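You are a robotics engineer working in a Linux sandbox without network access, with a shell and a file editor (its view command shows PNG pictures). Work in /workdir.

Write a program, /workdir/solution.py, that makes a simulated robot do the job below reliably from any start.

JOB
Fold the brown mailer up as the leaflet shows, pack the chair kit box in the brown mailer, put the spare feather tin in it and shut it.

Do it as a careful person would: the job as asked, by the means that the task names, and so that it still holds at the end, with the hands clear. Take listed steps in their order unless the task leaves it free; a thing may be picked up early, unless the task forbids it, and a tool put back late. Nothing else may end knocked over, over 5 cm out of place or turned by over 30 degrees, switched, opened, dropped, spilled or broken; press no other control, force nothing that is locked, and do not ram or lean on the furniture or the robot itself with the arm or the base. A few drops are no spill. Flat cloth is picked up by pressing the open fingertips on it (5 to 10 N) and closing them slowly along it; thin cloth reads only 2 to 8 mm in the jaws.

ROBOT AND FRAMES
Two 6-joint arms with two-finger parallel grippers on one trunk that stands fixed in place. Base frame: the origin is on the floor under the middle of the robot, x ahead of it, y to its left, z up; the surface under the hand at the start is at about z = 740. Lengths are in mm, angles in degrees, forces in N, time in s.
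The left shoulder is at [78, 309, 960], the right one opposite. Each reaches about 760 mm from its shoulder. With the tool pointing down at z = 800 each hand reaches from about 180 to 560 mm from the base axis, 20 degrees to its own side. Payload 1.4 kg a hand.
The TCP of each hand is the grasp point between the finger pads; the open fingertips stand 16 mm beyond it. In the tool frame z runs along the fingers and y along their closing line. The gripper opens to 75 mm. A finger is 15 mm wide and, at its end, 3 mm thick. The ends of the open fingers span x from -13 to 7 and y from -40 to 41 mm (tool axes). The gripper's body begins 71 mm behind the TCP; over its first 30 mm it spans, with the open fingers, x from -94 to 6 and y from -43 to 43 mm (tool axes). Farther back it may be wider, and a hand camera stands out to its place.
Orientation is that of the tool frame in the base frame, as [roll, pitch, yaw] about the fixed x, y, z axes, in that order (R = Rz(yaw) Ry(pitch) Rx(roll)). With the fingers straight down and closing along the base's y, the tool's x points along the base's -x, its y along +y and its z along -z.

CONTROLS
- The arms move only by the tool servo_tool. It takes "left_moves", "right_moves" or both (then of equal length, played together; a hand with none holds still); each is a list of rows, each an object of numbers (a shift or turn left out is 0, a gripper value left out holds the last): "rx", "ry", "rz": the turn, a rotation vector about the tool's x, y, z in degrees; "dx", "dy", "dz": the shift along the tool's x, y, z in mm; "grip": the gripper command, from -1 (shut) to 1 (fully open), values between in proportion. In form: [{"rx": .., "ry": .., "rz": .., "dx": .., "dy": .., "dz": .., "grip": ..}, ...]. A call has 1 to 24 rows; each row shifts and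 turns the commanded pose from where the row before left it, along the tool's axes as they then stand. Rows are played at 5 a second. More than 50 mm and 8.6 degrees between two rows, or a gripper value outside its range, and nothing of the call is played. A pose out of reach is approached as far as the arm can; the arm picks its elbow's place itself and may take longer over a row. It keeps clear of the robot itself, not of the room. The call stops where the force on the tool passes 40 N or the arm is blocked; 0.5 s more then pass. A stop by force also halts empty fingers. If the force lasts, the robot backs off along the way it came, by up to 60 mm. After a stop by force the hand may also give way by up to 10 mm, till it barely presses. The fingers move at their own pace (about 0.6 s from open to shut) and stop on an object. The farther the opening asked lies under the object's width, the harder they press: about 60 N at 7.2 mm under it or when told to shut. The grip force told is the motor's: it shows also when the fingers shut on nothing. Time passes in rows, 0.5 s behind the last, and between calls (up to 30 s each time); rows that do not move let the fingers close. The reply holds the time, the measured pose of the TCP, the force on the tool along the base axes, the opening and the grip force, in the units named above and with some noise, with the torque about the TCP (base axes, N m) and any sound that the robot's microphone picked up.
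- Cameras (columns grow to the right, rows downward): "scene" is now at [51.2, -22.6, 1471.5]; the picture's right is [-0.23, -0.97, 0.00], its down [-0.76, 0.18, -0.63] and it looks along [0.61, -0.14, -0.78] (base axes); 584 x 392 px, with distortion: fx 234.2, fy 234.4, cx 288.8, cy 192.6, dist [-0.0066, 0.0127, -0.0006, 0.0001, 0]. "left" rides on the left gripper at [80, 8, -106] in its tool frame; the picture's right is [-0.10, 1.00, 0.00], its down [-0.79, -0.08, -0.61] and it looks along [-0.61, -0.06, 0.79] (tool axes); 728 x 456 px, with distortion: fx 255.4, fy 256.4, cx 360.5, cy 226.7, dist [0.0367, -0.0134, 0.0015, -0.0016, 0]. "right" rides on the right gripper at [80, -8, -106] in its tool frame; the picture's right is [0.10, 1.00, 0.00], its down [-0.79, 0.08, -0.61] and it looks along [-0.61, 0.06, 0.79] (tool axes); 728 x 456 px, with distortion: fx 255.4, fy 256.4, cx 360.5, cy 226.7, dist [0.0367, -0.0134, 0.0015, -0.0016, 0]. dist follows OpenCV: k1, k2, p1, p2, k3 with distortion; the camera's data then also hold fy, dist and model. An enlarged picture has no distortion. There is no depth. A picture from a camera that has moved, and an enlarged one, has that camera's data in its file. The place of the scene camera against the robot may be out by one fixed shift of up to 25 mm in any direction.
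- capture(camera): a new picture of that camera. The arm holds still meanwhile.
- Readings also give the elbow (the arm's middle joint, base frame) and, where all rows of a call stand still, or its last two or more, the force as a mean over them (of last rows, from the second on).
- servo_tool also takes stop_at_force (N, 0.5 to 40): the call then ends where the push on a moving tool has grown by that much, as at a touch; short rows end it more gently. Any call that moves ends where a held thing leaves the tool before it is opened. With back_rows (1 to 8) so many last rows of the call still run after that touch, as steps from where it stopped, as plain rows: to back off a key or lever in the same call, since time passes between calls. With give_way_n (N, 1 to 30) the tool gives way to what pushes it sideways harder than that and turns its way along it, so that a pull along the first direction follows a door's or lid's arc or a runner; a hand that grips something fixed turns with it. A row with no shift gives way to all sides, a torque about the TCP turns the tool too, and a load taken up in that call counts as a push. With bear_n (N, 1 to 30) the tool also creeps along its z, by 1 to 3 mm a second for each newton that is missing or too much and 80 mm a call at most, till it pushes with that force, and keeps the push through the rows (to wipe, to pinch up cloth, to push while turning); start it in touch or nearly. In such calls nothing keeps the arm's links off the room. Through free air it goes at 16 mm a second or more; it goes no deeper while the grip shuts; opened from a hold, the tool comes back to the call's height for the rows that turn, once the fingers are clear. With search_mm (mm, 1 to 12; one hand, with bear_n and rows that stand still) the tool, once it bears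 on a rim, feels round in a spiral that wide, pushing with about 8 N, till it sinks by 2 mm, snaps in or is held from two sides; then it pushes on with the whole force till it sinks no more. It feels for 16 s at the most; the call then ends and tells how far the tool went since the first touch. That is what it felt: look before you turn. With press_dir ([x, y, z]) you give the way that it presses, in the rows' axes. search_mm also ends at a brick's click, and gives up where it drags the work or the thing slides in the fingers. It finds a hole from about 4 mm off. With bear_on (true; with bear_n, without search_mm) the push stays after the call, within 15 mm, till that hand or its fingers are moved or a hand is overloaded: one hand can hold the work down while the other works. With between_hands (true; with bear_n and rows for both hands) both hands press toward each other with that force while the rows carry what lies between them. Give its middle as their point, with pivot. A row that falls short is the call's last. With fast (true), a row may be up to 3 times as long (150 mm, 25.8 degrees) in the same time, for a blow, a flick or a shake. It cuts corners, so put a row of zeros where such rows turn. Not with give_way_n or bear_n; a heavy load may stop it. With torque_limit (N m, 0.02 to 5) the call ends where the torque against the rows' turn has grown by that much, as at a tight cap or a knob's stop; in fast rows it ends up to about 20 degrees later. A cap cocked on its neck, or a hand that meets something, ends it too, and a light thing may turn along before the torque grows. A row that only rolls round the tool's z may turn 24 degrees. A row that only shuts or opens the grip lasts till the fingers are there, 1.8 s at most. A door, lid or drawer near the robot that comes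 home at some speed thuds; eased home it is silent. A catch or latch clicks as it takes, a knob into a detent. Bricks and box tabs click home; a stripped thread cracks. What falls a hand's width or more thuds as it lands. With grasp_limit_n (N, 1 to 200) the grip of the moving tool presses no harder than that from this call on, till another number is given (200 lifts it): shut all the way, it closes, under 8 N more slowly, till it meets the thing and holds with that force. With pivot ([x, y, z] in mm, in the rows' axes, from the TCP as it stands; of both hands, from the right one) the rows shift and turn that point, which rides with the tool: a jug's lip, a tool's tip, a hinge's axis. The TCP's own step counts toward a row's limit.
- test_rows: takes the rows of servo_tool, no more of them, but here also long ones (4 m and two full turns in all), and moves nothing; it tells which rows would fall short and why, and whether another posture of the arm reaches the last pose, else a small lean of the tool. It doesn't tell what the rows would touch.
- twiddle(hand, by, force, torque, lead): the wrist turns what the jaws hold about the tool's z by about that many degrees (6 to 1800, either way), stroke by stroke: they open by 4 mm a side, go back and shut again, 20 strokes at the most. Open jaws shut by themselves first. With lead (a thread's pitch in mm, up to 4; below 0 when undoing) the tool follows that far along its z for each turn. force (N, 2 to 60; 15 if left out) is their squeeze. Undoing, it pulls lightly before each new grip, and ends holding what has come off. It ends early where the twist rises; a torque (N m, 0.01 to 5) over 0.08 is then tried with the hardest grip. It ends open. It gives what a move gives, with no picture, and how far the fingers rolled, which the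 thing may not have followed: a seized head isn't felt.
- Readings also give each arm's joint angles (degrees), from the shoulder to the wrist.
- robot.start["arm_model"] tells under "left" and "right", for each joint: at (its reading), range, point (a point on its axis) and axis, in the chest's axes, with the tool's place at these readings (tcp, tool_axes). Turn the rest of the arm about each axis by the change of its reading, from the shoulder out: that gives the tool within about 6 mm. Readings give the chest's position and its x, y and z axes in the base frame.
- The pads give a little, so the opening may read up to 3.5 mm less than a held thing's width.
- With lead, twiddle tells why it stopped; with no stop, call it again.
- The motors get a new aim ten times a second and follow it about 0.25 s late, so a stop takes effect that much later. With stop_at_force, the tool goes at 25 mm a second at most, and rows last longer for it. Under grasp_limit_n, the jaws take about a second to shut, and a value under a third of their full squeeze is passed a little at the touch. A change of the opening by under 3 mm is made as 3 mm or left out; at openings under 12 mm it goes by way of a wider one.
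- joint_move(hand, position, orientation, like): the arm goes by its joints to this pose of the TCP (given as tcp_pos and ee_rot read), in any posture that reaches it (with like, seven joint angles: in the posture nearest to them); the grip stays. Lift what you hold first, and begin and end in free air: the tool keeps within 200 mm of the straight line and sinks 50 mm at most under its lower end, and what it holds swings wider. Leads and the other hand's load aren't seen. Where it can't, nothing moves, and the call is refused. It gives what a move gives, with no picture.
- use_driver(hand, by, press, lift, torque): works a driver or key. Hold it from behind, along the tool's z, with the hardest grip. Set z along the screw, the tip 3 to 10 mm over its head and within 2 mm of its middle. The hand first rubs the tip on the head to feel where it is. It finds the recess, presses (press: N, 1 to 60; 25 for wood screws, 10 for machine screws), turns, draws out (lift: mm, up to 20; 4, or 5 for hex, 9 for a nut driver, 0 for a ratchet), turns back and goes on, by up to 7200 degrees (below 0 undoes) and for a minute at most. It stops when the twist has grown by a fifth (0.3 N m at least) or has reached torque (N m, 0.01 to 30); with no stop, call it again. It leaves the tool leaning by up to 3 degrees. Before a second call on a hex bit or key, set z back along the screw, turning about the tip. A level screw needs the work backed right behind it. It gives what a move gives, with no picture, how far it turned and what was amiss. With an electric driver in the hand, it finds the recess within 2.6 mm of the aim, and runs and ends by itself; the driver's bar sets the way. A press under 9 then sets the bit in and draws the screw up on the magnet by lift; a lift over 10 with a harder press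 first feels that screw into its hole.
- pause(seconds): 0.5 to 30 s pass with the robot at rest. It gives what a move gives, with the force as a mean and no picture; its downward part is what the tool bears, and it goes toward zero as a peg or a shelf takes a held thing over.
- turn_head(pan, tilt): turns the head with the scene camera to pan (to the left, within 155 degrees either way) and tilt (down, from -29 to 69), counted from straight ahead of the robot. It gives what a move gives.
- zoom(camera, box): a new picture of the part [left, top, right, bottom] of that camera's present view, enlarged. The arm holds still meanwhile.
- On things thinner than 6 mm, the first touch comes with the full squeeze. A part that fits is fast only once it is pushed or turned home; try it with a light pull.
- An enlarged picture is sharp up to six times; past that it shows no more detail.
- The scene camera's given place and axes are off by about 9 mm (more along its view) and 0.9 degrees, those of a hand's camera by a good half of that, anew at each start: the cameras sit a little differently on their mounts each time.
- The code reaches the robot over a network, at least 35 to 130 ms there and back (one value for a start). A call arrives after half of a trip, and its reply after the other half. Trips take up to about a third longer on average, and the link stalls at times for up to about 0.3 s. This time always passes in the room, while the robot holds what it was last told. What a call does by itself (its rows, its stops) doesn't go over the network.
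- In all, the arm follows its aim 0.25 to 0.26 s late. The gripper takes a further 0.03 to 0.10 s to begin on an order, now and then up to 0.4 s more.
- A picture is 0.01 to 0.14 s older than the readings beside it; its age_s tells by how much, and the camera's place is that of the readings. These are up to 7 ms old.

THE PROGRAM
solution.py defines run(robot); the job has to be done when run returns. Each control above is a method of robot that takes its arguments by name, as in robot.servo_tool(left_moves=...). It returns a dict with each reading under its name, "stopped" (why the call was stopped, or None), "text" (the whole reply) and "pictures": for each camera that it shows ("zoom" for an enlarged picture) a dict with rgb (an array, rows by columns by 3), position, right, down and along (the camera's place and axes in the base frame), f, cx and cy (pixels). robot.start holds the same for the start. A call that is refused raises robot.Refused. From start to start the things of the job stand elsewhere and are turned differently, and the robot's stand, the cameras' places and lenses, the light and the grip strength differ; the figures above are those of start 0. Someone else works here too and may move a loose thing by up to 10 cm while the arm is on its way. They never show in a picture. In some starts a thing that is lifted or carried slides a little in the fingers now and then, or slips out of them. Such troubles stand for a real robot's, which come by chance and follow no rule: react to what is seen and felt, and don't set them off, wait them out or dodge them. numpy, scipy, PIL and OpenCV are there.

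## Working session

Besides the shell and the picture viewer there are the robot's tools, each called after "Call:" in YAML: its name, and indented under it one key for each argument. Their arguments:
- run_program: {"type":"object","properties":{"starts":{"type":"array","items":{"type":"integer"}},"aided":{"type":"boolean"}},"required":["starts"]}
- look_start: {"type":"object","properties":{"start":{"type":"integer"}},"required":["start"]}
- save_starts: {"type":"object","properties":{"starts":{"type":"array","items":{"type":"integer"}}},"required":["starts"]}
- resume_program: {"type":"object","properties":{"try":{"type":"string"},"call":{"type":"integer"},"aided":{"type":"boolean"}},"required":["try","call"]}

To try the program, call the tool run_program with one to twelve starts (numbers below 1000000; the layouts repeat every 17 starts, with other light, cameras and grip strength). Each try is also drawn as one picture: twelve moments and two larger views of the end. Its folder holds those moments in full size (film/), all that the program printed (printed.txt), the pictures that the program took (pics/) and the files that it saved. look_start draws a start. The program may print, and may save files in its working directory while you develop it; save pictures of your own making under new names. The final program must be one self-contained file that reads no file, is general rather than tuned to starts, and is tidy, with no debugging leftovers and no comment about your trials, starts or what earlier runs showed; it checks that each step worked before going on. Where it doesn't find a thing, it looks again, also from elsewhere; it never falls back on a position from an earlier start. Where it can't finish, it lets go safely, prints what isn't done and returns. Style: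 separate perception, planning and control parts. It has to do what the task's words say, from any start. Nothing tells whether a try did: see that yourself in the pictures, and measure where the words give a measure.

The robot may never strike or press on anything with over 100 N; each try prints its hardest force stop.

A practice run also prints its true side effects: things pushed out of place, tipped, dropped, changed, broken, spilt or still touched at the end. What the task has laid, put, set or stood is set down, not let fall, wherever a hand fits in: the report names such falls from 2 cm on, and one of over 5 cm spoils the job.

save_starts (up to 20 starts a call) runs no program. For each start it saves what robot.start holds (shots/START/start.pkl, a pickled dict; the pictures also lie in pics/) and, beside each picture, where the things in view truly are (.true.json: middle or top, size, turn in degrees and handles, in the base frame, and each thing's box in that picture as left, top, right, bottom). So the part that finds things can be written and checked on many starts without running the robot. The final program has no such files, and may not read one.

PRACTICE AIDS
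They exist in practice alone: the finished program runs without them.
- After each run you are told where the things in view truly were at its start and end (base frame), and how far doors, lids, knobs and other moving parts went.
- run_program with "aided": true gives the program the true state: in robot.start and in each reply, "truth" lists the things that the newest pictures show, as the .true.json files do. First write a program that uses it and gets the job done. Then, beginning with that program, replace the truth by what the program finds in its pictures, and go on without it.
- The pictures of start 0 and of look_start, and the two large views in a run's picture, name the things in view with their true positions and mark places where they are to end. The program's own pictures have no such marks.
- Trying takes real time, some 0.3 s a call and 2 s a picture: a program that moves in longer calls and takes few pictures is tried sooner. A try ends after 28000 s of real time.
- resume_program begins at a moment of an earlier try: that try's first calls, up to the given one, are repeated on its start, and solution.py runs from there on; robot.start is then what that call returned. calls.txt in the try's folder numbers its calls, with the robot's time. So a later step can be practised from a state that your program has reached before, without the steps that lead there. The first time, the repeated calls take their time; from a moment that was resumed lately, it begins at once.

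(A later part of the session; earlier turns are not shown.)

```bash
cd /workdir; cat src/e_job.py; cat work/t_flap.py; echo ------; cat work/t_flap2.py
```

```text
# ======================================================================================
# The job
# ======================================================================================

# A step's done is asked strictly while it has tries left, and leniently after that. Its outcomes are the hinge
# angles that it may leave behind when it is broken off.
Step = namedtuple('Step', 'title action done tries outcomes', defaults=((),))
SHUT = {'back': 91.2, 'lid': 91.5, 'tuck': 88}
LID_OUTCOMES = [SHUT, {'lid': 75, 'tuck': 65}, {'lid': 53, 'tuck': 62}, {'lid': 24, 'tuck': 70}, {'lid': -8, 'tuck': 72}]


def half_rolled(s):
    return {(part, s): 52 for part in SIDE_PARTS}


class Job:
    def __init__(self, robot):
        self.rig = Rig(robot)
        self.eyes = Eyes(robot, self.rig)
        self.hands, self.tries, self.under_way = None, Counter(), None
        self.stalled, self.clicks_before, self.laid, self.free_misses = False, {}, set(), 8

    def angle(self, name):
        return self.eyes.angles.get(name, 0)

    def is_shut(self, lenient):
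        """A lid whose tuck flap has missed the box springs back much farther than this."""
        return self.angle('lid') > 82 - 3 * lenient

    def is_lid_lowered(self):
        """Then neither the walls nor what is under the lid can be got at any more."""
        return self.tries['shut the lid'] > 0 and self.angle('lid') > 5

    def is_packed(self, name, lenient):
        packed = self.eyes.packed
        return name in packed and (lenient or name in self.laid and abs(packed[name][1] - slot_for(name, packed)[1]) < 4)

    def has_clicked(self, s):
        return self.rig.clicks > self.clicks_before.get(s, np.inf)

    def steps(self):
        def hinge(title, action, name, angle, tries, overtaken=self.is_lid_lowered):
            outcomes = [{name: share * angle} for share in (0.35, 0.7, 1.15)] + [RAISED_BACK] * (name == 'back')
            return Step(title, action, lambda lenient: self.angle(name) >= angle - 10 * lenient or overtaken(), tries, outcomes)
        steps = [Step(f'calibrate the {hand} hand', lambda hand=hand: self.hands.calibrate(hand),
                      lambda lenient, hand=hand: self.rig.calibrations[hand].fitted, 3) for hand in SIDE]
        steps += [hinge('fold the front wall up', self.fold_front_wall, 'front', 58, 20, lambda: self.angle('back') > 20),
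                  hinge('fold the back wall up', self.fold_back_wall, 'back', 78, 5, lambda: self.angle(('front ear', -1)) > 40)]
        for side in ('right', 'left'):
            s = SIDE[side]
            steps += [hinge(f'fold the {side} {ear} in', partial(self.fold_ear, (ear, s)), (ear, s), 72, 5)
                      for ear in ('front ear', 'back ear')]
            steps += [Step(f'lock the {side} wall', partial(self.fold_side, s),
                           lambda lenient, s=s: is_locked(self.eyes.angles, s) and (lenient or self.has_clicked(s)),
                           5, [locked_side(s), half_rolled(s)])]
        steps += [hinge('crease the tuck flap', self.fold_tuck, 'tuck', 52, 4)]
        steps += [Step(f'pack the {name}', partial(self.pack, name), partial(self.is_packed, name), 8) for name in ('kit', 'tin')]
        steps += [hinge(f'fold the {side} wing in', partial(self.fold_wing, s), ('wing', s), 90, 4) for side, s in SIDE.items()]
        return steps + [Step('shut the lid', self.shut_lid, self.is_shut, 5, LID_OUTCOMES)]

    def todo(self):
        return [step for step in self.steps()
                if step.title == self.under_way or not step.done(self.tries[step.title] >= step.tries)]

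    def attempt(self, step):
        """The step stays under way, and so counts as not done, until a look has shown what came of it."""
        self.tries[step.title] += 1
        self.under_way = step.title
        try:
            step.action()
        except (Trouble, self.rig.robot.Refused) as trouble:
            print(f'Trouble in the step "{step.title}": {trouble}')
            if isinstance(trouble, TooNear):
                self.hands.planner.shy_from_body()
            if isinstance(trouble, Missed) and self.free_misses:
                self.free_misses -= 1
                self.tries[step.title] -= 1
            self.hands.recover(step.outcomes)
        self.under_way = None

    def work(self):
        """Always takes on the first step that is not, or no longer, done."""
        while (todo := self.todo()) and self.tries[todo[0].title] < todo[0].tries:
            self.attempt(todo[0])

    def survey(self):
        for hand in SIDE:
            self.rig.stow(hand)
        for pan, tilt in ((0, 60), (-8, 55), (8, 64), (-25, 55), (20, 50)):
            with suppress(Trouble):
                self.eyes.survey(pan, tilt)
                self.hands = Hands(self.rig, self.eyes)
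                return
        raise Trouble('the mailer, the leaflet, the kit box and the tin were not all found')

    # ------------------------------------------------------------ the walls

    def fold_front_wall(self):
        stance = self.hands.place_blank()
        before = self.angle('front')
        bend = self.crack_front_wall(stance) if before < 13 + 12 * self.stalled else self.roll_front_wall(stance)
        self.eyes.angles['front'] = 0.55 * bend
        if bend > 100:
            self.hands.park(stance.hand)
        self.eyes.look({'front': 22}, [{}, {'front': before}])
        self.hands.planner.slipped[stance.manner] += self.angle('front') < max(before + 2, 13)
        self.stalled = self.angle('front') < before + 2 and not self.stalled

    def crack_front_wall(self, stance):
        hand, stand = stance.hand, crack_stand(stance)
        self.hands.approach(hand, shifted(stand, 40 * Z))
        for lean, seconds in ((22, 0.5), (stance.lean, 3)):
            self.hands.move(hand, touch_down(stand), 7)
            self.rig.grip(hand, WALL + np.repeat([1.8, -1.4, -4.6], 2), grasp_limit_n=28)
            keys = crack_keys(stance, self.rig.grip(hand, [0] * 2, grasp_limit_n=10), lean)
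            self.hands.move(hand, keys, 8, 3, pinching=True)
            self.rig.pause(seconds)
            self.rig.grip(hand, [stand.width] * 2)
            self.hands.move(hand, [shifted(stand, 8 * Z)])
        self.hands.move(hand, [shifted(stand, 70 * Z)], 25)
        return stance.lean + 4

    def roll_front_wall(self, stance):
        hand, (stand, stroke) = stance.hand, fold_keys(stance, self.angle('front'))
        self.hands.approach(hand, shifted(stand, 70 * Z))
        self.hands.move(hand, touch_down(stand), 8, grasp_limit_n=10)
        self.hands.move(hand, [stand] + stroke[:2], 6, 2.5, pinching=True)
        self.hands.move(hand, stroke[1:], 8, 4.5, pinching=True)
        self.rig.pause(4)
        free = opened(stroke[-1], 75)
        self.hands.move(hand, [stroke[-1], free._replace(force=-6 * Z), shifted(free, 3 * Z), shifted(free, 55 * Z),
                               shifted(opened(stand, 75), 85 * Z)], 18, pinching=True)
        return stroke[-1].card['front']

    def press_on(self, key):
        self.hands.go_to('left', shifted(key, 45 * Z))
        self.hands.move('left', touch_down(key), 9)

    def lift_off(self, key):
        self.hands.move('left', [shifted(key, -3 * Z), shifted(key, 5 * Z), shifted(key, 85 * Z)], 16)

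    def lever_under_lid(self):
        """The left hand tilts the blank by its front wall, so that the right one can get under the lid and raise it."""
        hands, entry = self.hands, rod_entry()
        hands.approach('right', entry[0])
        hands.move_hold([LIFT_CLAMP.key, LIFTED], 14, 4)
        hands.move('right', entry, 15)
        hands.move_hold([shifted(LIFT_CLAMP.key, vec(-3, 0, 3))], 12, 4)
        hands.let_go()
        self.eyes.look({'back': 10, 'front': 15}, [{'back': 4}], 20, hidden=True)
        self.press_on(BASE_HOLD)
        hands.move('right', [rod_key(*row) for row in ROD[:5]] + [rod_at(91)], 16)
        self.rig.pause(4)
        hands.move('right', [rod_at(angle) for angle in (80, 65, 50, 30)], 20)
        self.lift_off(BASE_HOLD)
        self.eyes.look({'back': 12, 'front': 10}, [{'back': 44}, {'back': 0}], 30)
        if self.angle('back') < 20:
            raise Trouble('the finger missed the lid')

    def fold_back_wall(self):
        hands = self.hands
        hands.prepare(STAGES['back'])
        if self.angle('back') < 25:
            self.lever_under_lid()
        else:
            hands.let_go()
            behind = rod_at(max(self.angle('back') - 15, 20))
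            hands.approach('right', drawn_back(behind, 90))
            hands.move('right', [behind], 15)
        self.press_on(FLAP_HOLD)
        hands.move('right', [rod_key(*row) for row in ROD if row[0] > self.angle('back')], 14)
        hands.move('right', overbend_keys(), 8)
        self.rig.pause(7)
        hands.move('right', overbend_keys(((160, 66, 0), (140, 85, 0))) + [rod_at(angle) for angle in (120, 108, 95, 80, 72)]
                   + [drawn_back(rod_at(72), 90)], 22)
        self.lift_off(FLAP_HOLD)
        self.eyes.angles.update(RAISED_BACK)
        hands.park('left', 'right')
        self.eyes.look({}, [{'front': 60}, {'front': 30}, {'back': 55}], 20, spring=18)

    def fold_ear(self, name):
        hands, hand = self.hands, STAGES[name].hand
        hands.prepare(STAGES[name])
        stroke = ear_keys(name, self.eyes.angles)
        hands.approach(hand, drawn_back(stroke[0], 30))
        hands.move(hand, stroke, 10)
        self.rig.pause(5)
        back = [eased(key) for key in ear_keys(name, {**self.eyes.angles, name: 50})[-2:0:-1]]
        hands.move(hand, back + [drawn_back(back[-1], 70)], 15)
        self.eyes.angles[name] = 86
        hands.park(hand)
        self.eyes.look({name: 25}, [{}, {name: 45}, {name: 0}])

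    def set_back_wall_upright(self):
        keys = upright_keys(self.angle('back'))
        self.hands.approach('right', drawn_back(keys[0], 30))
        self.hands.move('right', keys, 6)
        self.rig.pause(1)
        behind = upright_keys(96)[0]
        self.hands.move('right', [behind, drawn_back(behind, 45)])
        self.eyes.look({}, [{'back': 92}, {}])

    def roll_side_flap(self, s):
        hands, stage, entry = self.hands, STAGES['inner', s], flap_entry(s)
        if s < 0 and self.angle('back') < 87:
            self.set_back_wall_upright()
        hands.approach(stage.hand, entry[0])
        hands.move_hold([flap_lift(stage.clamp, s)], 5, 1)
        hands.move(stage.hand, entry, 9)
        hands.move_hold([stage.clamp.key, pinned(stage.clamp.key)], 4)
        self.eyes.look({('outer', s): 8})
        self.clicks_before[s] = self.rig.clicks
        hands.move(stage.hand, roll_keys(s), 9, pinching=True, grasp_limit_n=15)

    def press_tab_home(self, hand, seats):
        self.hands.go_to(hand, shifted(seats[0], 25 * Z))
        for seat in seats:
            self.hands.move(hand, [shifted(seat, 25 * Z)] + touch_down(seat), 5)
            self.rig.pause(2)
            slipped_off = self.rig.tip(hand)[2] < TABLE_Z + WALL - 2
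            self.hands.move(hand, [shifted(seat, 3 * Z), shifted(seat, 30 * Z)])
            if not slipped_off:
                return

    def fold_side(self, s):
        hands, hand, (reach, _, off, clear) = self.hands, STAGES['inner', s].hand, lock_keys(s)
        hands.prepare(STAGES['inner', s])
        if is_locked(self.eyes.angles, s):
            reach[0] = opened(reach[0], 45)
            hands.approach(hand, shifted(reach[0], 60 * Z))
        else:
            self.roll_side_flap(s)
        for roll in (22, 28, 16):
            hands.move(hand, reach, 4, pinching=True, grasp_limit_n=60)
            self.rig.grip(hand, [0] * 3, pinching=True, grasp_limit_n=22)
            hands.move(hand, lock_keys(s, roll)[1], 8, 2, pinching=True)
            hands.move(hand, [off], 12, 4, pinching=True)
            if self.has_clicked(s):
                break
            reach = reach[-3:]
        hands.move(hand, [clear])
        if self.has_clicked(s):
            self.press_tab_home(hand, seat_keys(s))
        hands.park(hand)
        self.eyes.look({('wing', s): 20, **dict.fromkeys(half_rolled(s), 12)}, [locked_side(s), half_rolled(s), {}])

    # ------------------------------------------------------------ the goods and the lid

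    def fold_tuck(self):
        hands = self.hands
        hands.prepare(STAGES['tuck'])
        astride = opened(tuck_key(self.eyes.angles), 40)
        hands.approach('left', drawn_back(astride, 60))
        hands.move('left', [astride], 15)
        if self.rig.grip('left', [0] * 5, grasp_limit_n=30) < 1:
            raise Trouble('the fingers missed the tuck flap')
        hands.move('left', [key for key in tuck_keys() if key.card['tuck'] > self.angle('tuck')])
        self.rig.pause(4)
        back = tuck_keys(((-52, 110), (-35, 80)))
        hands.move('left', back)
        self.rig.grip('left', [45] * 3)
        hands.move('left', [drawn_back(opened(back[-1], 45), 70)], 20)
        self.eyes.look({'lid': 15, 'tuck': 22}, [{'lid': -24, 'tuck': 72}])

    def pack(self, name):
        hands, eyes = self.hands, self.eyes
        self.laid.discard(name)
        hands.prepare(STAGES['pack'], name)
        hands.stand_clear()
        ways = packing_ways(slot_for(name, eyes.packed), name in eyes.packed)
        try:
            hands.transfer(name, [(apply(on_table(eyes.spot), way), eyes.spot[2] - 90) for way in ways])
            self.laid.add(name)
        except NoWay:
            if name not in eyes.packed:
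                hands.set_aside(name)

    def fold_wing(self, s):
        hands, name = self.hands, ('wing', s)
        hand = STAGES[name].hand
        hands.prepare(STAGES[name])
        stroke = wing_keys(s, self.eyes.angles)
        hands.approach(hand, shifted(stroke[0], s * 38 * Y))
        hands.move(hand, stroke, 10)
        self.rig.pause(4)
        back = [eased(key) for key in wing_keys(s, {**self.eyes.angles, name: 70})[-2:0:-1]]
        hands.move(hand, back + [shifted(drawn_back(back[-1], 60), s * 20 * Y)], 15)
        self.eyes.look({name: 6, 'lid': 12, 'tuck': 10}, [{name: 101}, {name: 55}, {}])

    def shut_lid(self):
        hands, shape = self.hands, self.eyes.angles
        if not self.is_lid_lowered():
            hands.prepare(STAGES['lid'])
        elif hands.planner.margin(Stage('left', shut_keys(shape), [], shape), self.eyes.spot)[0] < -10:
            raise Trouble('the lid cannot be reached where the mailer is')
        stroke = shut_keys(self.eyes.angles)
        hands.approach('left', shifted(stroke[0], 35 * Z))
        hands.move('left', stroke, 7, 4, pinching=True, grasp_limit_n=15)
        self.rig.pause(4)
        hands.move('left', [shifted(stroke[-1], 5 * Z), shifted(stroke[-1], 70 * Z)], 10)
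        self.eyes.angles.update(lid=SHUT['lid'], tuck=SHUT['tuck'])
        hands.park('left')
        self.eyes.look({'lid': 15}, LID_OUTCOMES)


def run(robot):
    job = Job(robot)
    try:
        job.survey()
        job.work()
    except (Trouble, robot.Refused) as trouble:
        print('Giving up:', trouble)
    if job.hands:
        with suppress(Trouble, robot.Refused):
            job.hands.let_go()
            job.hands.park(*SIDE)
    todo = job.todo()
    print('Not done: ' + '; '.join(step.title for step in todo) if todo else 'The mailer is folded, packed and shut.')
def fresh(job):
    job.rig.pause(0.5)
    for h in SIDE: job.rig.aims[h]=Aim(*job.rig.pose(h),job.rig.width(h))
    job.rig.adrift.update(SIDE);job.eyes.overview()
def test(job):
    fresh(job);e=job.eyes;e.spot=vec(366,-66,14.7);e.angles.update(lid=52,tuck=59);job.tries['shut the lid']=1
    e.look({'lid':10,'tuck':15})
    for _ in range(2):
        job.attempt(job.steps()[-1])
        if job.is_shut(0): break
    print(report(e))
CFG=dict(resume=('145_start242',342),test=test)
------
from PIL import Image, ImageDraw
def fresh(job):
    job.rig.pause(0.5)
    for h in SIDE: job.rig.aims[h]=Aim(*job.rig.pose(h),job.rig.width(h))
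    job.rig.adrift.update(SIDE);job.eyes.overview()
SHOTS=[]
def shot(job,label):
    e=job.eyes;v,q=e.hand_view('right');px=v.project(apply(on_table(e.spot),np.array([[-20,0,85.]])))[0]
    im=Image.fromarray(np.uint8(v.picture['rgb'][...,:3])).crop((px[0]-110,px[1]-90,px[0]+110,px[1]+70)).resize((385,280),Image.LANCZOS)
    ImageDraw.Draw(im).text((3,3),label+' w%.0f g%.0f'%(job.rig.width('left'),job.rig.reading['left_gripper_force']),fill=(255,255,0));SHOTS.append(im)
    o=Image.new('RGB',(385*4,280*((len(SHOTS)+3)//4)))
    for i,s in enumerate(SHOTS): o.paste(s,(385*(i%4),280*(i//4)))
    o.save('side.png')
def watch(job):
    job.hands.go_to('right',Key(vec(-60,-185,40),tool(75,55),75))
def test(job):
    fresh(job);e=job.eyes;e.spot=vec(366,-66,14.7);e.angles.update(lid=52,tuck=59);job.tries['shut the lid']=1
    e.look({'lid':10,'tuck':15});watch(job)
    stroke=shut_keys(e.angles);h=job.hands
    h.go_to('left',shifted(stroke[0],35*Z));prev=shifted(stroke[0],35*Z)
    for k in stroke[:12]:
        h.move('left',[prev,k],7,4,pinching=True,grasp_limit_n=15);prev=k;shot(job,str(k.card))
CFG=dict(resume=('145_start242',342),test=test)
```

```bash
cd /workdir; cat src/d_move.py
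```

```text
# ======================================================================================
# Control
# ======================================================================================

Aim = namedtuple('Aim', 'p R opening')


def row_between(a, b):
    values = np.r_[a.R.T @ (b.p - a.p), rvec(a.R.T @ b.R), np.clip(b.opening / 37.5 - 1, -1, 1)]
    return dict(zip(('dx', 'dy', 'dz', 'rx', 'ry', 'rz', 'grip'), values.tolist()))


def straight(a, b, step, degrees):
    n = steps_needed(a, b, step, degrees)
    return [Aim(*between(a, b, k / n), a.opening + (b.opening - a.opening) * k / n) for k in range(1, n + 1)]


class Rig:
    """Turns keys into rows. Rows are relative, so it keeps what each hand was last told."""

    def __init__(self, robot):
        self.robot, self.reading, self.clicks, self.adrift = robot, robot.start, 0, set()
        self.calibrations = {hand: Calibration(hand) for hand in SIDE}
        self.aims = {hand: Aim(*self.pose(hand), self.width(hand)) for hand in SIDE}

    def pose(self, hand):
        orientation = Rotation.from_euler('xyz', self.reading[hand + '_ee_rot'], degrees=True)
        return vec(*self.reading[hand + '_tcp_pos']), orientation.as_matrix()

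    def width(self, hand):
        return self.reading[hand + '_width']

    def posture(self, hand):
        return self.calibrations[hand].posture(solve(hand, self.pose(hand)))

    def tip(self, hand):
        return apply(self.posture(hand), TIP)[0]

    def shape(self, hand):
        return arm_shape(hand, self.posture(hand), self.width(hand), True)

    def in_sight(self):
        """Points and radii that cover what the scene camera sees of the robot."""
        upper_arms = [(np.linspace(*self.posture(hand).joints[1:3], 9), np.full(9, 40)) for hand in SIDE]
        return [*map(self.shape, SIDE), *upper_arms, (apply(self.calibrations['right'].base, PLATE), np.full(len(PLATE), 8))]

    def note(self, reply):
        self.reading = reply
        self.clicks += bool(re.search(r'heard.*click', reply['text']))
        return reply['text']

    def pause(self, seconds):
        self.note(self.robot.pause(seconds=seconds))

    def play(self, hand, aims, pinching=False, slips=0, **options):
        """Plays the aims; card that slips out of a mere pinch is no reason to give up."""
        while aims:
            batch, aims = aims[:24], aims[24:]
            rows = [row_between(a, b) for a, b in zip([self.aims[hand]] + batch, batch)]
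            text = self.note(self.robot.servo_tool(**{hand + '_moves': rows}, **options))
            self.aims[hand] = batch[-1]
            if self.reading['stopped']:
                holding, row = self.aims[OTHER[hand]], re.search(r'stopped in row (\d+)', text)
                self.aims[hand] = Aim(*self.pose(hand), min(batch[-1].opening, self.width(hand)))
                self.aims[OTHER[hand]] = Aim(*self.pose(OTHER[hand]), holding.opening)
                self.adrift.update(SIDE)
                if not (pinching and row and 'left the tool' in text and slips < 5):
                    raise Trouble(f'the {hand} hand was stopped: {self.reading["stopped"]}')
                slips, rest = slips + 1, batch[int(row.group(1)) - 1:] + aims
                self.play(OTHER[hand], straight(self.aims[OTHER[hand]], holding, 10, 5), True, slips)
                aims = straight(self.aims[hand]._replace(opening=rest[0].opening), rest[0], 9, 5) + rest[1:]
            elif 'out of reach' in text:
                p, R = self.pose(hand)
                self.aims[hand] = Aim(batch[-1].p if 'short by 0.0 mm' in text else p, R, batch[-1].opening)
                self.adrift.add(hand)
                if aims or steps_needed(self.aims[hand], batch[-1], 25, 10) > 1:
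                    raise (TooNear if "robot's body" in text else Trouble)(f'the {hand} hand fell short')

    def move(self, hand, keys, step=12, degrees=5, **options):
        """Through keys that are given in the world."""
        aims = [self.aims[hand]]
        for key in spread(list(keys), step, degrees):
            q = np.clip(joint_aim(self.calibrations[hand], key)[1], *JOINT_RANGE.T)
            aim = Aim(*forward(hand, q)[:2], asked_opening(key))
            aims += straight(aims[-1], aim, 1.4 * step, 1.4 * degrees)
        self.play(hand, aims[1:], **options)

    def grip(self, hand, openings, **options):
        self.play(hand, [self.aims[hand]._replace(opening=opening) for opening in openings], **options)
        return self.width(hand)

    def travel(self, hand, route, opening):
        """Along straight lines in joint space, through free air, where the hand has to end up as it is told."""
        for goal in route:
            if hand in self.adrift:
                self.anchor(hand)
            start = solve(hand, self.aims[hand][:2])
            p, R = forward(hand, np.linspace(start, goal, 51))[:2]
            pace = max(norm(np.diff(p, axis=0)).max() / 46, norm(rvec(tr(R[:-1]) @ R[1:])).max() / 8.2)
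            p, R = forward(hand, np.linspace(start, goal, int(50 * pace) + 2)[1:])[:2]
            self.play(hand, [Aim(*pose, opening) for pose in zip(p, R)])
        if hand in self.adrift or steps_needed(self.pose(hand), self.aims[hand], 10, 3) > 1:
            self.anchor(hand)

    def anchor(self, hand):
        """After a stop or a shortfall it is not exactly known what the hand was told; a joint move settles that."""
        p, R, _ = self.aims[hand]
        with suppress(self.robot.Refused):
            self.note(self.robot.joint_move(hand=hand, position=p.tolist(), like=list(self.reading[hand + '_joint angles']),
                                            orientation=Rotation.from_matrix(R).as_euler('xyz', degrees=True).tolist()))
            self.adrift.discard(hand)

    def stow(self, hand):
        """From the start, before anything is known of the room: towards the shoulder, then out of the camera's view."""
        (p, R), centre = self.pose(hand), shoulder(hand)
        out = (p - centre) * [1, 1, 0]
        near = centre + out * min(1, 270 / norm(out)) + (max(p[2], 990) - centre[2]) * Z
        self.travel(hand, [solve(hand, (near, R)), PARKED[hand]], 75)

    def back_off(self, hand):
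        """Out of whatever touch the hand is in: the load off, the fingers a little wider, and back the way they point."""
        p, R = self.pose(hand)
        width = self.width(hand)
        opening = min(75, width + 22) if width > 1 else 0
        aims = straight(self.aims[hand], Aim(p, R, self.aims[hand].opening), 12, 5) + [Aim(p, R, opening)] * 4
        self.play(hand, aims + straight(aims[-1], Aim(p - 60 * R[:, 2] + 15 * Z, R, opening), 15, 5), pinching=True)


Hold = namedtuple('Hold', 'clamp spot angles')


class Hands:
    """What all steps need: ways through free air, a hold on the mailer, and putting it and the goods where they suit."""

    def __init__(self, rig, eyes):
        self.rig, self.eyes = rig, eyes
        self.planner = Planner(rig.calibrations, eyes.room)
        self.random = np.random.default_rng(0)
        self.hold, self.missed_at = None, np.inf

    def move(self, hand, keys, *pace, **options):
        """Through keys of the mailer's frame."""
        self.rig.move(hand, [placed(key, self.eyes.spot) for key in keys], *pace, **options)

    def move_hold(self, keys, *pace):
        self.rig.move(self.hold.clamp.hand, [placed(key, self.hold.spot) for key in keys], *pace)

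    def space(self, hand, but=None):
        goods = [name for name in self.eyes.room.goods if name != but]
        return Space(self.planner, hand, self.eyes.spot, self.eyes.angles, self.rig.shape(OTHER[hand]), goods)

    def go(self, hand, q, opening):
        start = solve(hand, self.rig.aims[hand][:2])
        self.rig.travel(hand, self.space(hand).route(start, q, max(opening, self.rig.width(hand)), self.random), opening)

    def go_to(self, hand, key):
        self.go(hand, joint_aim(self.rig.calibrations[hand], placed(key, self.eyes.spot))[0], key.width)

    def approach(self, hand, key):
        """Goes to a key; a mailer that no hand holds is then checked to be still in its place."""
        spot = self.eyes.spot
        self.go_to(hand, key)
        if not self.hold:
            self.eyes.look()
            if apart(spot, self.eyes.spot) > 14:
                raise Trouble('the mailer has moved')

    def parked(self, hand):
        return np.abs(solve(hand, self.rig.aims[hand][:2]) - PARKED[hand]).max() < 4

    def park(self, *hands):
        for hand in hands:
            if not self.parked(hand):
                self.go(hand, PARKED[hand], self.rig.aims[hand].opening)

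    def calibrate(self, hand):
        spot, sightings = self.eyes.spot, []
        for q in self.planner.viewpoints(hand, self.eyes.mounts[hand], spot, self.random):
            if len(sightings) < SIGHTINGS:
                self.go(hand, q, 75)
                with suppress(Trouble):
                    sightings.append(self.eyes.sighting(hand))
        self.park(hand)
        self.eyes.look()
        if apart(spot, self.eyes.spot) > 6 or len(sightings) < SIGHTINGS - 3:
            raise Trouble('the blank has moved, or was seen too seldom')
        agreeing = [s for s, misfit in zip(sightings, fit_calibration(hand, sightings)[1]) if misfit < 3]
        if len(agreeing) < SIGHTINGS - 3:
            raise Trouble('the sightings disagree')
        self.rig.calibrations[hand] = fit_calibration(hand, agreeing)[0]
        self.centre_world()

    def centre_world(self):
        """Shifts the world frame onto the frame of the arms, in which the working places are given."""
        fitted = [calibration for calibration in self.rig.calibrations.values() if calibration.fitted]
        shift = np.mean([calibration.values[4, :3] for calibration in fitted], 0) * [-1, -1, 0]
        self.rig.calibrations.update({calibration.hand: calibration.shifted(shift) for calibration in fitted})
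        self.eyes.shift_world(shift)

    # ------------------------------------------------------------ holding and moving the mailer

    def let_go(self):
        if self.hold:
            above, astride = clamp_entry(self.hold.clamp, self.hold.angles)
            self.move_hold([self.hold.clamp.key, astride, above], 14)
            if not any(is_locked(self.eyes.angles, s) for s in (1, -1)):
                self.eyes.angles['front'] = self.hold.angles['front']
            self.hold = None

    def stand_clear(self):
        """Both hands away from the table, and a new look at all that is on it."""
        if not all(map(self.parked, SIDE)):
            self.let_go()
            self.park(*SIDE)
            self.eyes.look(spring=10)
            self.eyes.look_at_goods(list(self.eyes.room.goods))

    def take(self, clamp):
        if self.hold and self.hold.clamp == clamp:
            return
        self.stand_clear()
        above, astride = clamp_entry(clamp, self.eyes.angles)
        self.approach(clamp.hand, above)
        self.hold = Hold(clamp, self.eyes.spot, dict(self.eyes.angles))
        self.move(clamp.hand, [above, astride, clamp.key], 14, grasp_limit_n=40)
        if not 1 < self.rig.grip(clamp.hand, [clamp.key.width + 13] * 4 + [0] * 4) < clamp.key.width + 5:
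            raise Trouble('the fingers missed the wall')
        self.move_hold([pinned(clamp.key)], 5)
        if clamp.wall == 'front':
            self.eyes.angles['front'] = 90
        self.eyes.look()

    def carry(self, end):
        """Takes the held mailer to a spot, just off the table."""
        key, start = self.hold.clamp.key, self.hold.spot
        goal = start + end - self.eyes.spot
        way = [placed(shifted(key, 10 * Z), spot) for spot in np.linspace(start, goal, int(apart(start, goal) / 20) + 2)]
        self.rig.move(self.hold.clamp.hand, [placed(key, start)] + way + [placed(k, goal) for k in (key, pinned(key))], 20, 4)
        self.hold, self.eyes.spot = self.hold._replace(spot=goal), end
        self.eyes.look({name: reach for name, reach in springy(self.eyes.angles, 6).items() if name != 'front'})

    def prepare(self, stage, but=None):
        """Puts the mailer where the stage has room, the goods (but one) out of its way, and the holding hand in its place."""
        planner, best, carried = self.planner, self.planner.best_spot(stage), 0
        for _ in range(9):
            spot, shape, held = self.eyes.spot, self.eyes.angles, self.hold and self.hold.clamp
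            clamp, end = None, spot
            if not planner.will_do(stage, spot, best, carried):
                clamp, end = planner.carries([c for c in (held, stage.clamp) if c] + free_clamps(shape), shape, spot, best)[0]
            goods = planner.in_the_way(lambda names: planner.margin(stage, best if clamp else spot, set(names) - {but}))
            if clamp:
                goods += planner.in_the_way(lambda names: planner.leg_margin(clamp.hand, [clamp.key], shape, spot, end, names))
            if goods:
                self.set_aside(goods[0])
            elif clamp:
                self.take(clamp)
                self.park(OTHER[clamp.hand])
                self.carry(end)
                carried += end is best
            elif held == stage.clamp:
                return
            elif stage.clamp:
                self.take(stage.clamp)
            else:
                self.stand_clear()
        raise Trouble('the mailer could not be put in place')

    def place_blank(self):
        """Slides the flat blank under two fingertips till a hand can get at its front wall; gives the stance for that."""
        planner = self.planner
        for tried in range(10):
            spot, shape = self.eyes.spot, self.eyes.angles
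            stance, goal = planner.front_wall_place(spot, 5 - tried)
            goods = planner.in_the_way(lambda names: planner.margin(front_wall_stage(stance), goal, names))
            distance = norm(goal - spot)
            if distance > 0:
                way = (goal - spot) / distance
                end = spot + way * min(distance, 90)
                beyond = end + way * DRAG_LAG
                hand, key = planner.drag(shape, spot, beyond)
                goods += planner.in_the_way(lambda names: planner.leg_margin(hand, [key], shape, spot, beyond, names))
            if goods:
                self.set_aside(goods[0])
            elif distance == 0:
                self.park(OTHER[stance.hand])
                return stance
            else:
                self.park(OTHER[hand])
                self.approach(hand, shifted(key, 30 * Z))
                pull = [placed(key, at)._replace(force=key.force + 3 * way) for at in (self.eyes.spot, beyond)]
                lift = [placed(k, beyond) for k in (key, shifted(key, 3 * Z), shifted(key, 60 * Z))]
                self.rig.move(hand, [placed(k, self.eyes.spot) for k in touch_down(key)] + pull + lift, 9)
                self.eyes.spot = end
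                self.eyes.look(reach=40)
        raise Trouble('the blank could not be slid into place')

    # ------------------------------------------------------------ the goods

    def way_out(self):
        """Up from the mailer's floor to where the open hand is in front of the tuck flap's edge."""
        return rot(Z, self.eyes.spot[2]) @ (-20, 0, 85)

    def sight_good(self, name, spot, height, reach, sure):
        """The spot at which the hand's camera finds a good that should be within reach of this one, or is sure to be."""
        seen = self.eyes.good_near(self.eyes.hand_view('left')[0], name, vec(*spot[:2], height), reach)
        turned = 0 if seen is None or name == 'tin' else wrap(seen[2] - spot[2], 180)
        if seen is not None and abs(turned) <= 12:
            return vec(*seen[:2], spot[2] + turned)
        if not sure:
            raise Missed(f'the {name} is not where it was')
        return spot

    def seek(self, name):
        """The hand's camera looks for a good that something hides from the scene camera."""
        for q in self.space('left').lookouts(self.eyes.mounts['left'], self.eyes.room.goods[name], self.random):
            self.go('left', q, 75)
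            self.eyes.look_at_goods([name], 'left')
            if name not in self.eyes.unseen:
                return
        raise Trouble(f'the {name} was not found')

    def pick_up(self, name, ends):
        """Grasps a good with the left hand; gives the keys that take it on to the best of these ends.

        A finger that lands on a good may tip it over. So the hand's camera looks from above, again before the fingertips
        pass the good's top, and before they shut. It has the last word, unless the good has since been found again
        just where it was missed.
        """
        eyes = self.eyes
        if name in eyes.unseen:
            self.seek(name)
        point, yaw = eyes.good_place(name)
        opening, rise = (RELEASE + 2, self.way_out()) if name in eyes.packed else (75, 70 * upward(point))
        above, *keys = self.space('left', name).carry(name, point, yaw, opening, rise, ends)
        self.go('left', joint_aim(self.rig.calibrations['left'], opened(above, opening))[0], opening)
        sure, self.missed_at = norm(point - self.missed_at) < 5, point
        seen = self.sight_good(name, vec(*point[:2], yaw), point[2], 14, sure)
        grasp, lift = (tipped(key, rot(Z, seen[2] - yaw), point, (seen - point) * [1, 1, 0]) for key in keys[:2])
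        eyes.packed.pop(name, None)
        eyes.room.goods[name] = seen
        for heights in ((38, 24), (0,)):
            self.rig.move('left', [shifted(opened(grasp, opening), height * upward(point)) for height in heights], 14)
            self.sight_good(name, seen, point[2], 6, sure)
        self.missed_at = np.inf
        if self.rig.tip('left')[2] > grasp.p[2] + 8:
            raise Missed(f'the fingers did not get down beside the {name}')
        if abs(self.rig.grip('left', [0] * 6, grasp_limit_n=GRIP_FORCE[name]) - SIZES[name][1] + 1) > 4:
            raise Missed(f'the {name} is not in the fingers')
        return [grasp, lift] + keys[2:]

    def put_back(self, way):
        """A good that is still in the fingers goes back the way it came, so that it is not let fall."""
        if self.rig.width('left') > TIN_SIZE[0] - 10:
            reached = np.argmin([norm(key.p - self.rig.tip('left')) for key in way])
            self.rig.move('left', way[reached::-1], 14)

    def transfer(self, name, ends):
        """Takes a good to the best of these ends, sets it down there and looks where it has come to lie."""
        *way, last = self.pick_up(name, ends)
        try:
            self.rig.move('left', way + [shifted(last, 18 * Z)], 20)
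        except Trouble:
            self.put_back(way)
            raise
        self.rig.move('left', [last], 4)
        self.rig.grip('left', [RELEASE] * 3)
        self.rig.move('left', [shifted(opened(last, RELEASE), rise) for rise in (35 * Z, self.way_out())], 15)
        self.eyes.room.goods[name] = vec(*last.p[:2], np.degrees(np.arctan2(*last.R[1::-1, 0])))
        self.stand_clear()

    def set_aside(self, name):
        """The kit box needs the most room, so it goes first if it has to go at all."""
        self.stand_clear()
        stage = STAGES['inner', 1]
        if 'kit' in self.planner.in_the_way(partial(self.planner.margin, stage, self.planner.best_spot(stage))):
            name = 'kit'
        self.transfer(name, [([point + 30 * Z, point - 2 * Z], None) for point in self.planner.parking_places(name)])
        self.planner.parked.add(name)

    def recover(self, outcomes):
        """Frees both hands and looks at everything anew, with guesses at what came of the step."""
        for last in (False, False, True):
            self.free_hands()
            with suppress(Trouble):
                self.eyes.look({}, [{}, *outcomes], spring=40)
            with suppress(() if last else Trouble):
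                self.park(*SIDE)
                self.eyes.look({}, [{}, *outcomes], spring=40)
                self.eyes.look_at_goods(list(self.eyes.room.goods))
                return

    def free_hands(self):
        """The working hand first, then the one that holds."""
        holder = self.hold and self.hold.clamp.hand
        for hand in sorted(SIDE, key=lambda hand: hand == holder):
            with suppress(Trouble):
                if hand == holder:
                    self.let_go()
                elif not self.parked(hand):
                    self.rig.back_off(hand)
        if self.hold:
            self.hold = None
            with suppress(Trouble):
                self.rig.back_off(holder)
```

```bash
cd /workdir; sed -n 1,200p src/c_plan.py; cat work/q1.py | head -40
```

```text
# ======================================================================================
# Planning: where the work fits, and the ways through free air
# ======================================================================================

AMPLE = 10
SIGHTINGS = 12
NEAR_BODY = 270
RADII = {'kit': norm(KIT_SIZE[:2]) / 2, 'tin': TIN_SIZE[0] / 2}
SPOT_SEARCH = (mesh(range(-70, 71, 14), range(-270, 141, 22), range(-21, 29, 7)),
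               mesh(range(-9, 10, 3), range(-15, 16, 5), range(-4, 5, 2)))
PARKED = {hand: solve(hand, (vec(215, 520 * s, 1000), tool(55 * s, 0))) for hand, s in SIDE.items()}


class Room:
    """The table and the things on and around it that the hands and the mailer must keep off."""

    def __init__(self, table, leaflet):
        self.table, self.leaflet, self.goods = table, leaflet, {}

    def gap(self, points, goods=()):
        """Distance from the leaflet with its stand, the wall behind the table, the clutter to its right, and these goods."""
        x, y, z = np.moveaxis(apply(inverse(on_table(self.leaflet)), points), -1, 0)
        beyond = np.stack([z * sind(30) - x * cosd(30), x - 215, np.abs(y) - 212, z - 260], -1)
        gaps = [norm(np.maximum(beyond, 0)) + np.minimum(beyond.max(-1), 0), self.table[0] + TABLE_SIZE[0] - points[..., 0],
                np.maximum(points[..., 1] - self.table[1] + 70, z - 15)]
        return np.min(gaps + [self.good_gap(name, points) for name in goods], 0)

    def good_gap(self, name, points):
        half = SIZES[name] / 2
        return box_gap(apply(inverse(on_table(self.goods[name])), points) - Z * half[2], half)

    def inside(self, points):
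        """How far points lie inside the table's edges."""
        return -box_gap(points[..., :2] - self.table - TABLE_SIZE / 2, TABLE_SIZE / 2)


def joint_aim(calibration, key, place=WORLD):
    """The joint readings at a key, and the aim beyond them at which the soft arm gives the key's force."""
    p, R = chain(place, key[:2])
    contact = TIP + Y * key.finger * (key.width / 2 + 1)
    q = calibration.joints_for((p - R @ contact, R))
    return q, pressing(calibration.hand, q, contact, turn(place[1], key.force))


def upward(point):
    """The way up from a good, per millimetre of height; next to the robot's plate it slants away from that."""
    return vec(max(0, 205 - point[0]) / 70, 0, 1)


def least(checks, count, floor=-12):
    """The least of several margins for each of count cases; hopeless cases are not examined further."""
    margin = np.full(count, float(AMPLE))
    for check in checks[::3] + checks[1::3] + checks[2::3]:
        alive = np.flatnonzero(margin > floor)
        if len(alive):
            margin[alive] = np.minimum(margin[alive], check(alive))
    return margin


class Planner:
    """Judges places and ways by their margin: the least of the gaps (mm) and of the joints' reserves (degrees)."""

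    def __init__(self, calibrations, room):
        self.calibrations, self.room, self.best_spots, self.parked = calibrations, room, {}, set()
        self.slipped, self.body_room = Counter(), 4

    def shy_from_body(self):
        self.body_room, self.best_spots = min(self.body_room + 5, 19), {}

    def key_margin(self, hand, key, shape, spots, goods=(), beside=None):
        """The margin of one key with the mailer at each spot, while the other hand is at the key beside."""
        place, calibration = on_table(spots), self.calibrations[hand]
        q, aim = joint_aim(calibration, key, place)
        points, radii = arm_shape(hand, calibration.posture(q), key.width)
        arm = points[:, -ARM_BALLS:]
        card = card_gap(stacked(panel_poses({**shape, **key.card})), apply(inverse(place), arm).reshape(-1, 3))
        margins = [joint_margin(q), joint_margin(aim) + 2, trunk_gap(hand, aim, key.width) - self.body_room,
                   (self.room.gap(points, goods) - radii).min(-1) - 12,
                   (np.minimum(card.reshape(len(spots), -1), arm[..., 2] - TABLE_Z) - radii[-ARM_BALLS:]).min(-1) + 2]
        if key.force[2] < -7 and key.p[2] < 10:
            margins.append(self.room.inside(chain(place, key[:2])[0]) - 6)
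        if beside:
            other = self.calibrations[OTHER[hand]]
            others, sizes = arm_shape(OTHER[hand], other.posture(joint_aim(other, beside, place)[0]), beside.width)
            margins += [(norm(a[:, -ARM_BALLS:, None] - b[:, None, ::2]) - radii[-ARM_BALLS:, None] - sizes[::2]).min((1, 2)) - 15
                        for a, b in ((points, others), (others, points))]
        return np.min(margins, 0)

    def card_margin(self, shape, spots, goods=()):
        place = on_table(spots)
        points = apply(place, card_points(shape))
        gap = np.minimum(self.room.gap(points, goods) - 8, plate_gap(points)).min(-1)
        return np.minimum(gap, self.room.inside(place[0]) - 25)

    def margin(self, stage, spots, goods=()):
        spots = np.atleast_2d(spots)
        work = [(OTHER[stage.hand], key, None) for key in stage.holds]
        work += [(stage.hand, key, stage.holds[-1] if stage.holds and i % 3 == 1 else None) for i, key in enumerate(stage.keys)]
        checks = [lambda i, job=job: self.key_margin(*job[:2], stage.shape, spots[i], goods, job[2]) for job in work]
        return least([lambda i: self.card_margin(stage.shape, spots[i], goods)] + checks, len(spots))

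    def best_spot(self, stage):
        if id(stage) not in self.best_spots:
            best = stage.best
            for offsets in SPOT_SEARCH if self.margin(stage, best)[0] < AMPLE - 2 else ():
                spots = best + offsets
                best = spots[np.argmax(self.margin(stage, spots) - apart(spots, stage.best) / 45)]
            self.best_spots[id(stage)] = best
        return self.best_spots[id(stage)]

    def will_do(self, stage, now, best, lenience):
        """Whether the mailer is nearly as well off where it is as at the best spot."""
        here, there = self.margin(stage, [now, best], self.parked & set(self.room.goods))
        return apart(now, stage.best) < apart(best, stage.best) + 28 + 6 * lenience and here > min(there, 8) - 3 - 2 * lenience

    def in_the_way(self, margin):
        """The goods that spoil a margin, which is given as a function of the goods that count."""
        return [name for name in self.room.goods if margin([name])[0] < min(margin([])[0], -4 if name in self.parked else 3)]

    def parking_places(self, name):
        """Free places for a good beside all that the left hand sweeps through in the stages."""
        calibration, radius = self.calibrations['left'], RADII[name]
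        q = np.array([joint_aim(calibration, key, on_table(self.best_spot(stage)))[0]
                      for stage in STAGES.values() if stage.hand == 'left' for key in stage.keys])
        swept, radii = arm_shape('left', calibration.posture(q), 0)
        points = mesh(np.arange(NEAR_BODY - 35 + radius, 500, 20), range(200, 400, 20), [TABLE_Z])
        beside = np.maximum(norm(swept[..., :2] - points[:, None, None, :2]) - radius, 0)
        gap = (np.hypot(beside, np.maximum(swept[..., 2] - TABLE_Z - SIZES[name][2], 0)) - radii).min((1, 2))
        others = self.room.gap(points + 10 * Z, [other for other in self.room.goods if other != name])
        points = points[(gap > 17) & (others > radius + 25) & (self.room.inside(points) > 40)]
        if not len(points):
            raise Trouble(f'there is no free place for the {name}')
        return points[np.argsort(np.abs(points[:, 0] - NEAR_BODY - 45))[:16]]

    def drag(self, shape, start, end):
        """The hand and the key that can best slide the flat blank between two spots."""
        spots = np.linspace(start, end, 7)
        return max(product(SIDE, DRAG_KEYS), key=lambda way: min(*self.key_margin(*way, shape, spots), AMPLE))

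    def front_wall_place(self, now, enough):
        """A stance for the front wall, and where the flat blank has to be dragged for it.

        A tilted hand holds the card's edge less surely, and a way of pinching that has slipped is likely to slip again.
        """
        for spots in (now[None], now + mesh(range(-140, 141, 14), range(-140, 141, 20), [0])):
            best = -np.inf, None, None, None
            for stance in STANCES if len(spots) == 1 else [s for s in STANCES if abs(s.v) > 50]:
                doubt = 7 * (abs(stance.tilt) > 15) + 3.5 * self.slipped[stance.manner]
                margin = self.margin(front_wall_stage(stance), spots) - min(doubt, 14)
                merit = margin - apart(spots, now) / 40 - abs(stance.tilt) / 8 + stance.lean / 2.5
                if merit.max() > best[0]:
                    best = merit.max(), stance, spots[merit.argmax()], margin[merit.argmax()]
            if best[3] > enough:
                break
        return best[1:3]

    def leg_margin(self, hand, keys, shape, starts, ends, goods=()):
        """The margin of moving the mailer straight between spots with a hand at these keys."""
        starts, ends = np.broadcast_arrays(np.atleast_2d(starts), ends)
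        allowance = np.maximum(6 - self.card_margin(shape, starts, goods), 0)
        checks = []
        for t in np.linspace(0, 1, 7):
            spots = starts + (ends - starts) * t
            checks.append(lambda i, spots=spots, t=t: self.card_margin(shape, spots[i], goods) + allowance[i] * (1 - t) + 2)
            checks += [lambda i, spots=spots, key=key: self.key_margin(hand, key, shape, spots[i], goods) for key in keys]
        return least(checks, len(starts), -9)

    def carries(self, clamps, shape, start, goal):
        """One or two legs (clamp, end spot) that take the mailer to the goal; the clamps come in order of preference."""
        def rate(starts, ends):
            margins = np.array([np.minimum(self.leg_margin(c.hand, [c.key, *clamp_approach(c, shape)], shape, starts, ends), 5)
                                - i / 20 for i, c in enumerate(clamps)])
            return margins.max(0), margins.argmax(0)
        (margin,), (choice,) = rate(start, goal)
        if margin > 1:
            return [(clamps[choice], goal)]
        vias = (start + goal) / 2 + mesh(range(-60, 61, 30), range(-100, 101, 40), np.linspace(-0.5, 0.5, 5) * (goal - start)[2])
        (first, a), (second, b) = rate(start, vias), rate(vias, goal)
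        i = np.argmax(np.minimum(first, second) - (apart(vias, start) + apart(vias, goal)) / 200)
        if max(margin, min(first[i], second[i])) < -8:
            raise Trouble('no way was found to move the mailer')
        return [(clamps[a[i]], vias[i]), (clamps[b[i]], goal)] if min(first[i], second[i]) > margin else [(clamps[choice], goal)]

    def viewpoints(self, hand, mount, spot, random):
        """Widely differing joint angles from which a hand's camera sees the flat blank, in an order with short ways."""
        n = 8000
        R = rot(Z, random.uniform(-180, 180, n)) @ rot(Y, 180 - random.uniform(0, 68, n)) @ rot(Z, random.uniform(-180, 180, n))
        along = turn(R, mount[1] @ (0, -sind(10), cosd(10)))
        target = apply(on_table(spot + (WORK_SPOT - spot) * [0.5, 0.5, 0]), random.uniform([-10, -90, 0], [120, 90, 0], (n, 3)))
        p = target - along * random.uniform(230, 390, (n, 1)) - R @ mount[0]
        q = self.calibrations[hand].joints_for((p, R))
        q = q[(along[:, 2] < -0.6) & (joint_margin(q) > 10) & (q[:, 2] < 150) & (p[:, 0] > 240) & (p[:, 2] < 1000)]
        points, radii = arm_shape(hand, self.calibrations[hand].posture(q), 75)
        clear = (np.minimum(self.room.gap(points) - 60, points[..., 2] - TABLE_Z - 85) - radii).min(-1)
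        q = q[(clear > 0) & (trunk_gap(hand, q, 75) > 20) & ((points[..., 1] * SIDE[hand] - radii).min(-1) > -420)]
        if len(q) < 2 * SIGHTINGS:
            raise Trouble(f'the {hand} hand cannot look at the blank')
        chosen = [PARKED[hand]]
        for _ in range(SIGHTINGS + 6):
import sys,glob,json,pickle,types
sys.path.insert(0,'/workdir')
src='\n\n\n'.join(open(f).read() for f in sorted(glob.glob('/workdir/src/[a-e]_*.py')))
exec(src)
from PIL import Image
np.set_printoptions(precision=1,suppress=True,linewidth=170)
def pic(run,n):
    j=json.load(open(f'/workdir/runs/{run}/pics/{n}.json'));j['rgb']=np.array(Image.open(f'/workdir/runs/{run}/pics/{n}.png').convert('RGB'));return j
def states(run): return pickle.load(open(f'/workdir/runs/{run}/states.pkl','rb'))
def planner_of(S):
    room=Room(*S['room'][:2]);room.goods=dict(S['room'][2]);cal={k:Calibration(k,v) for k,v in S['cal'].items()};return Planner(cal,room)
```

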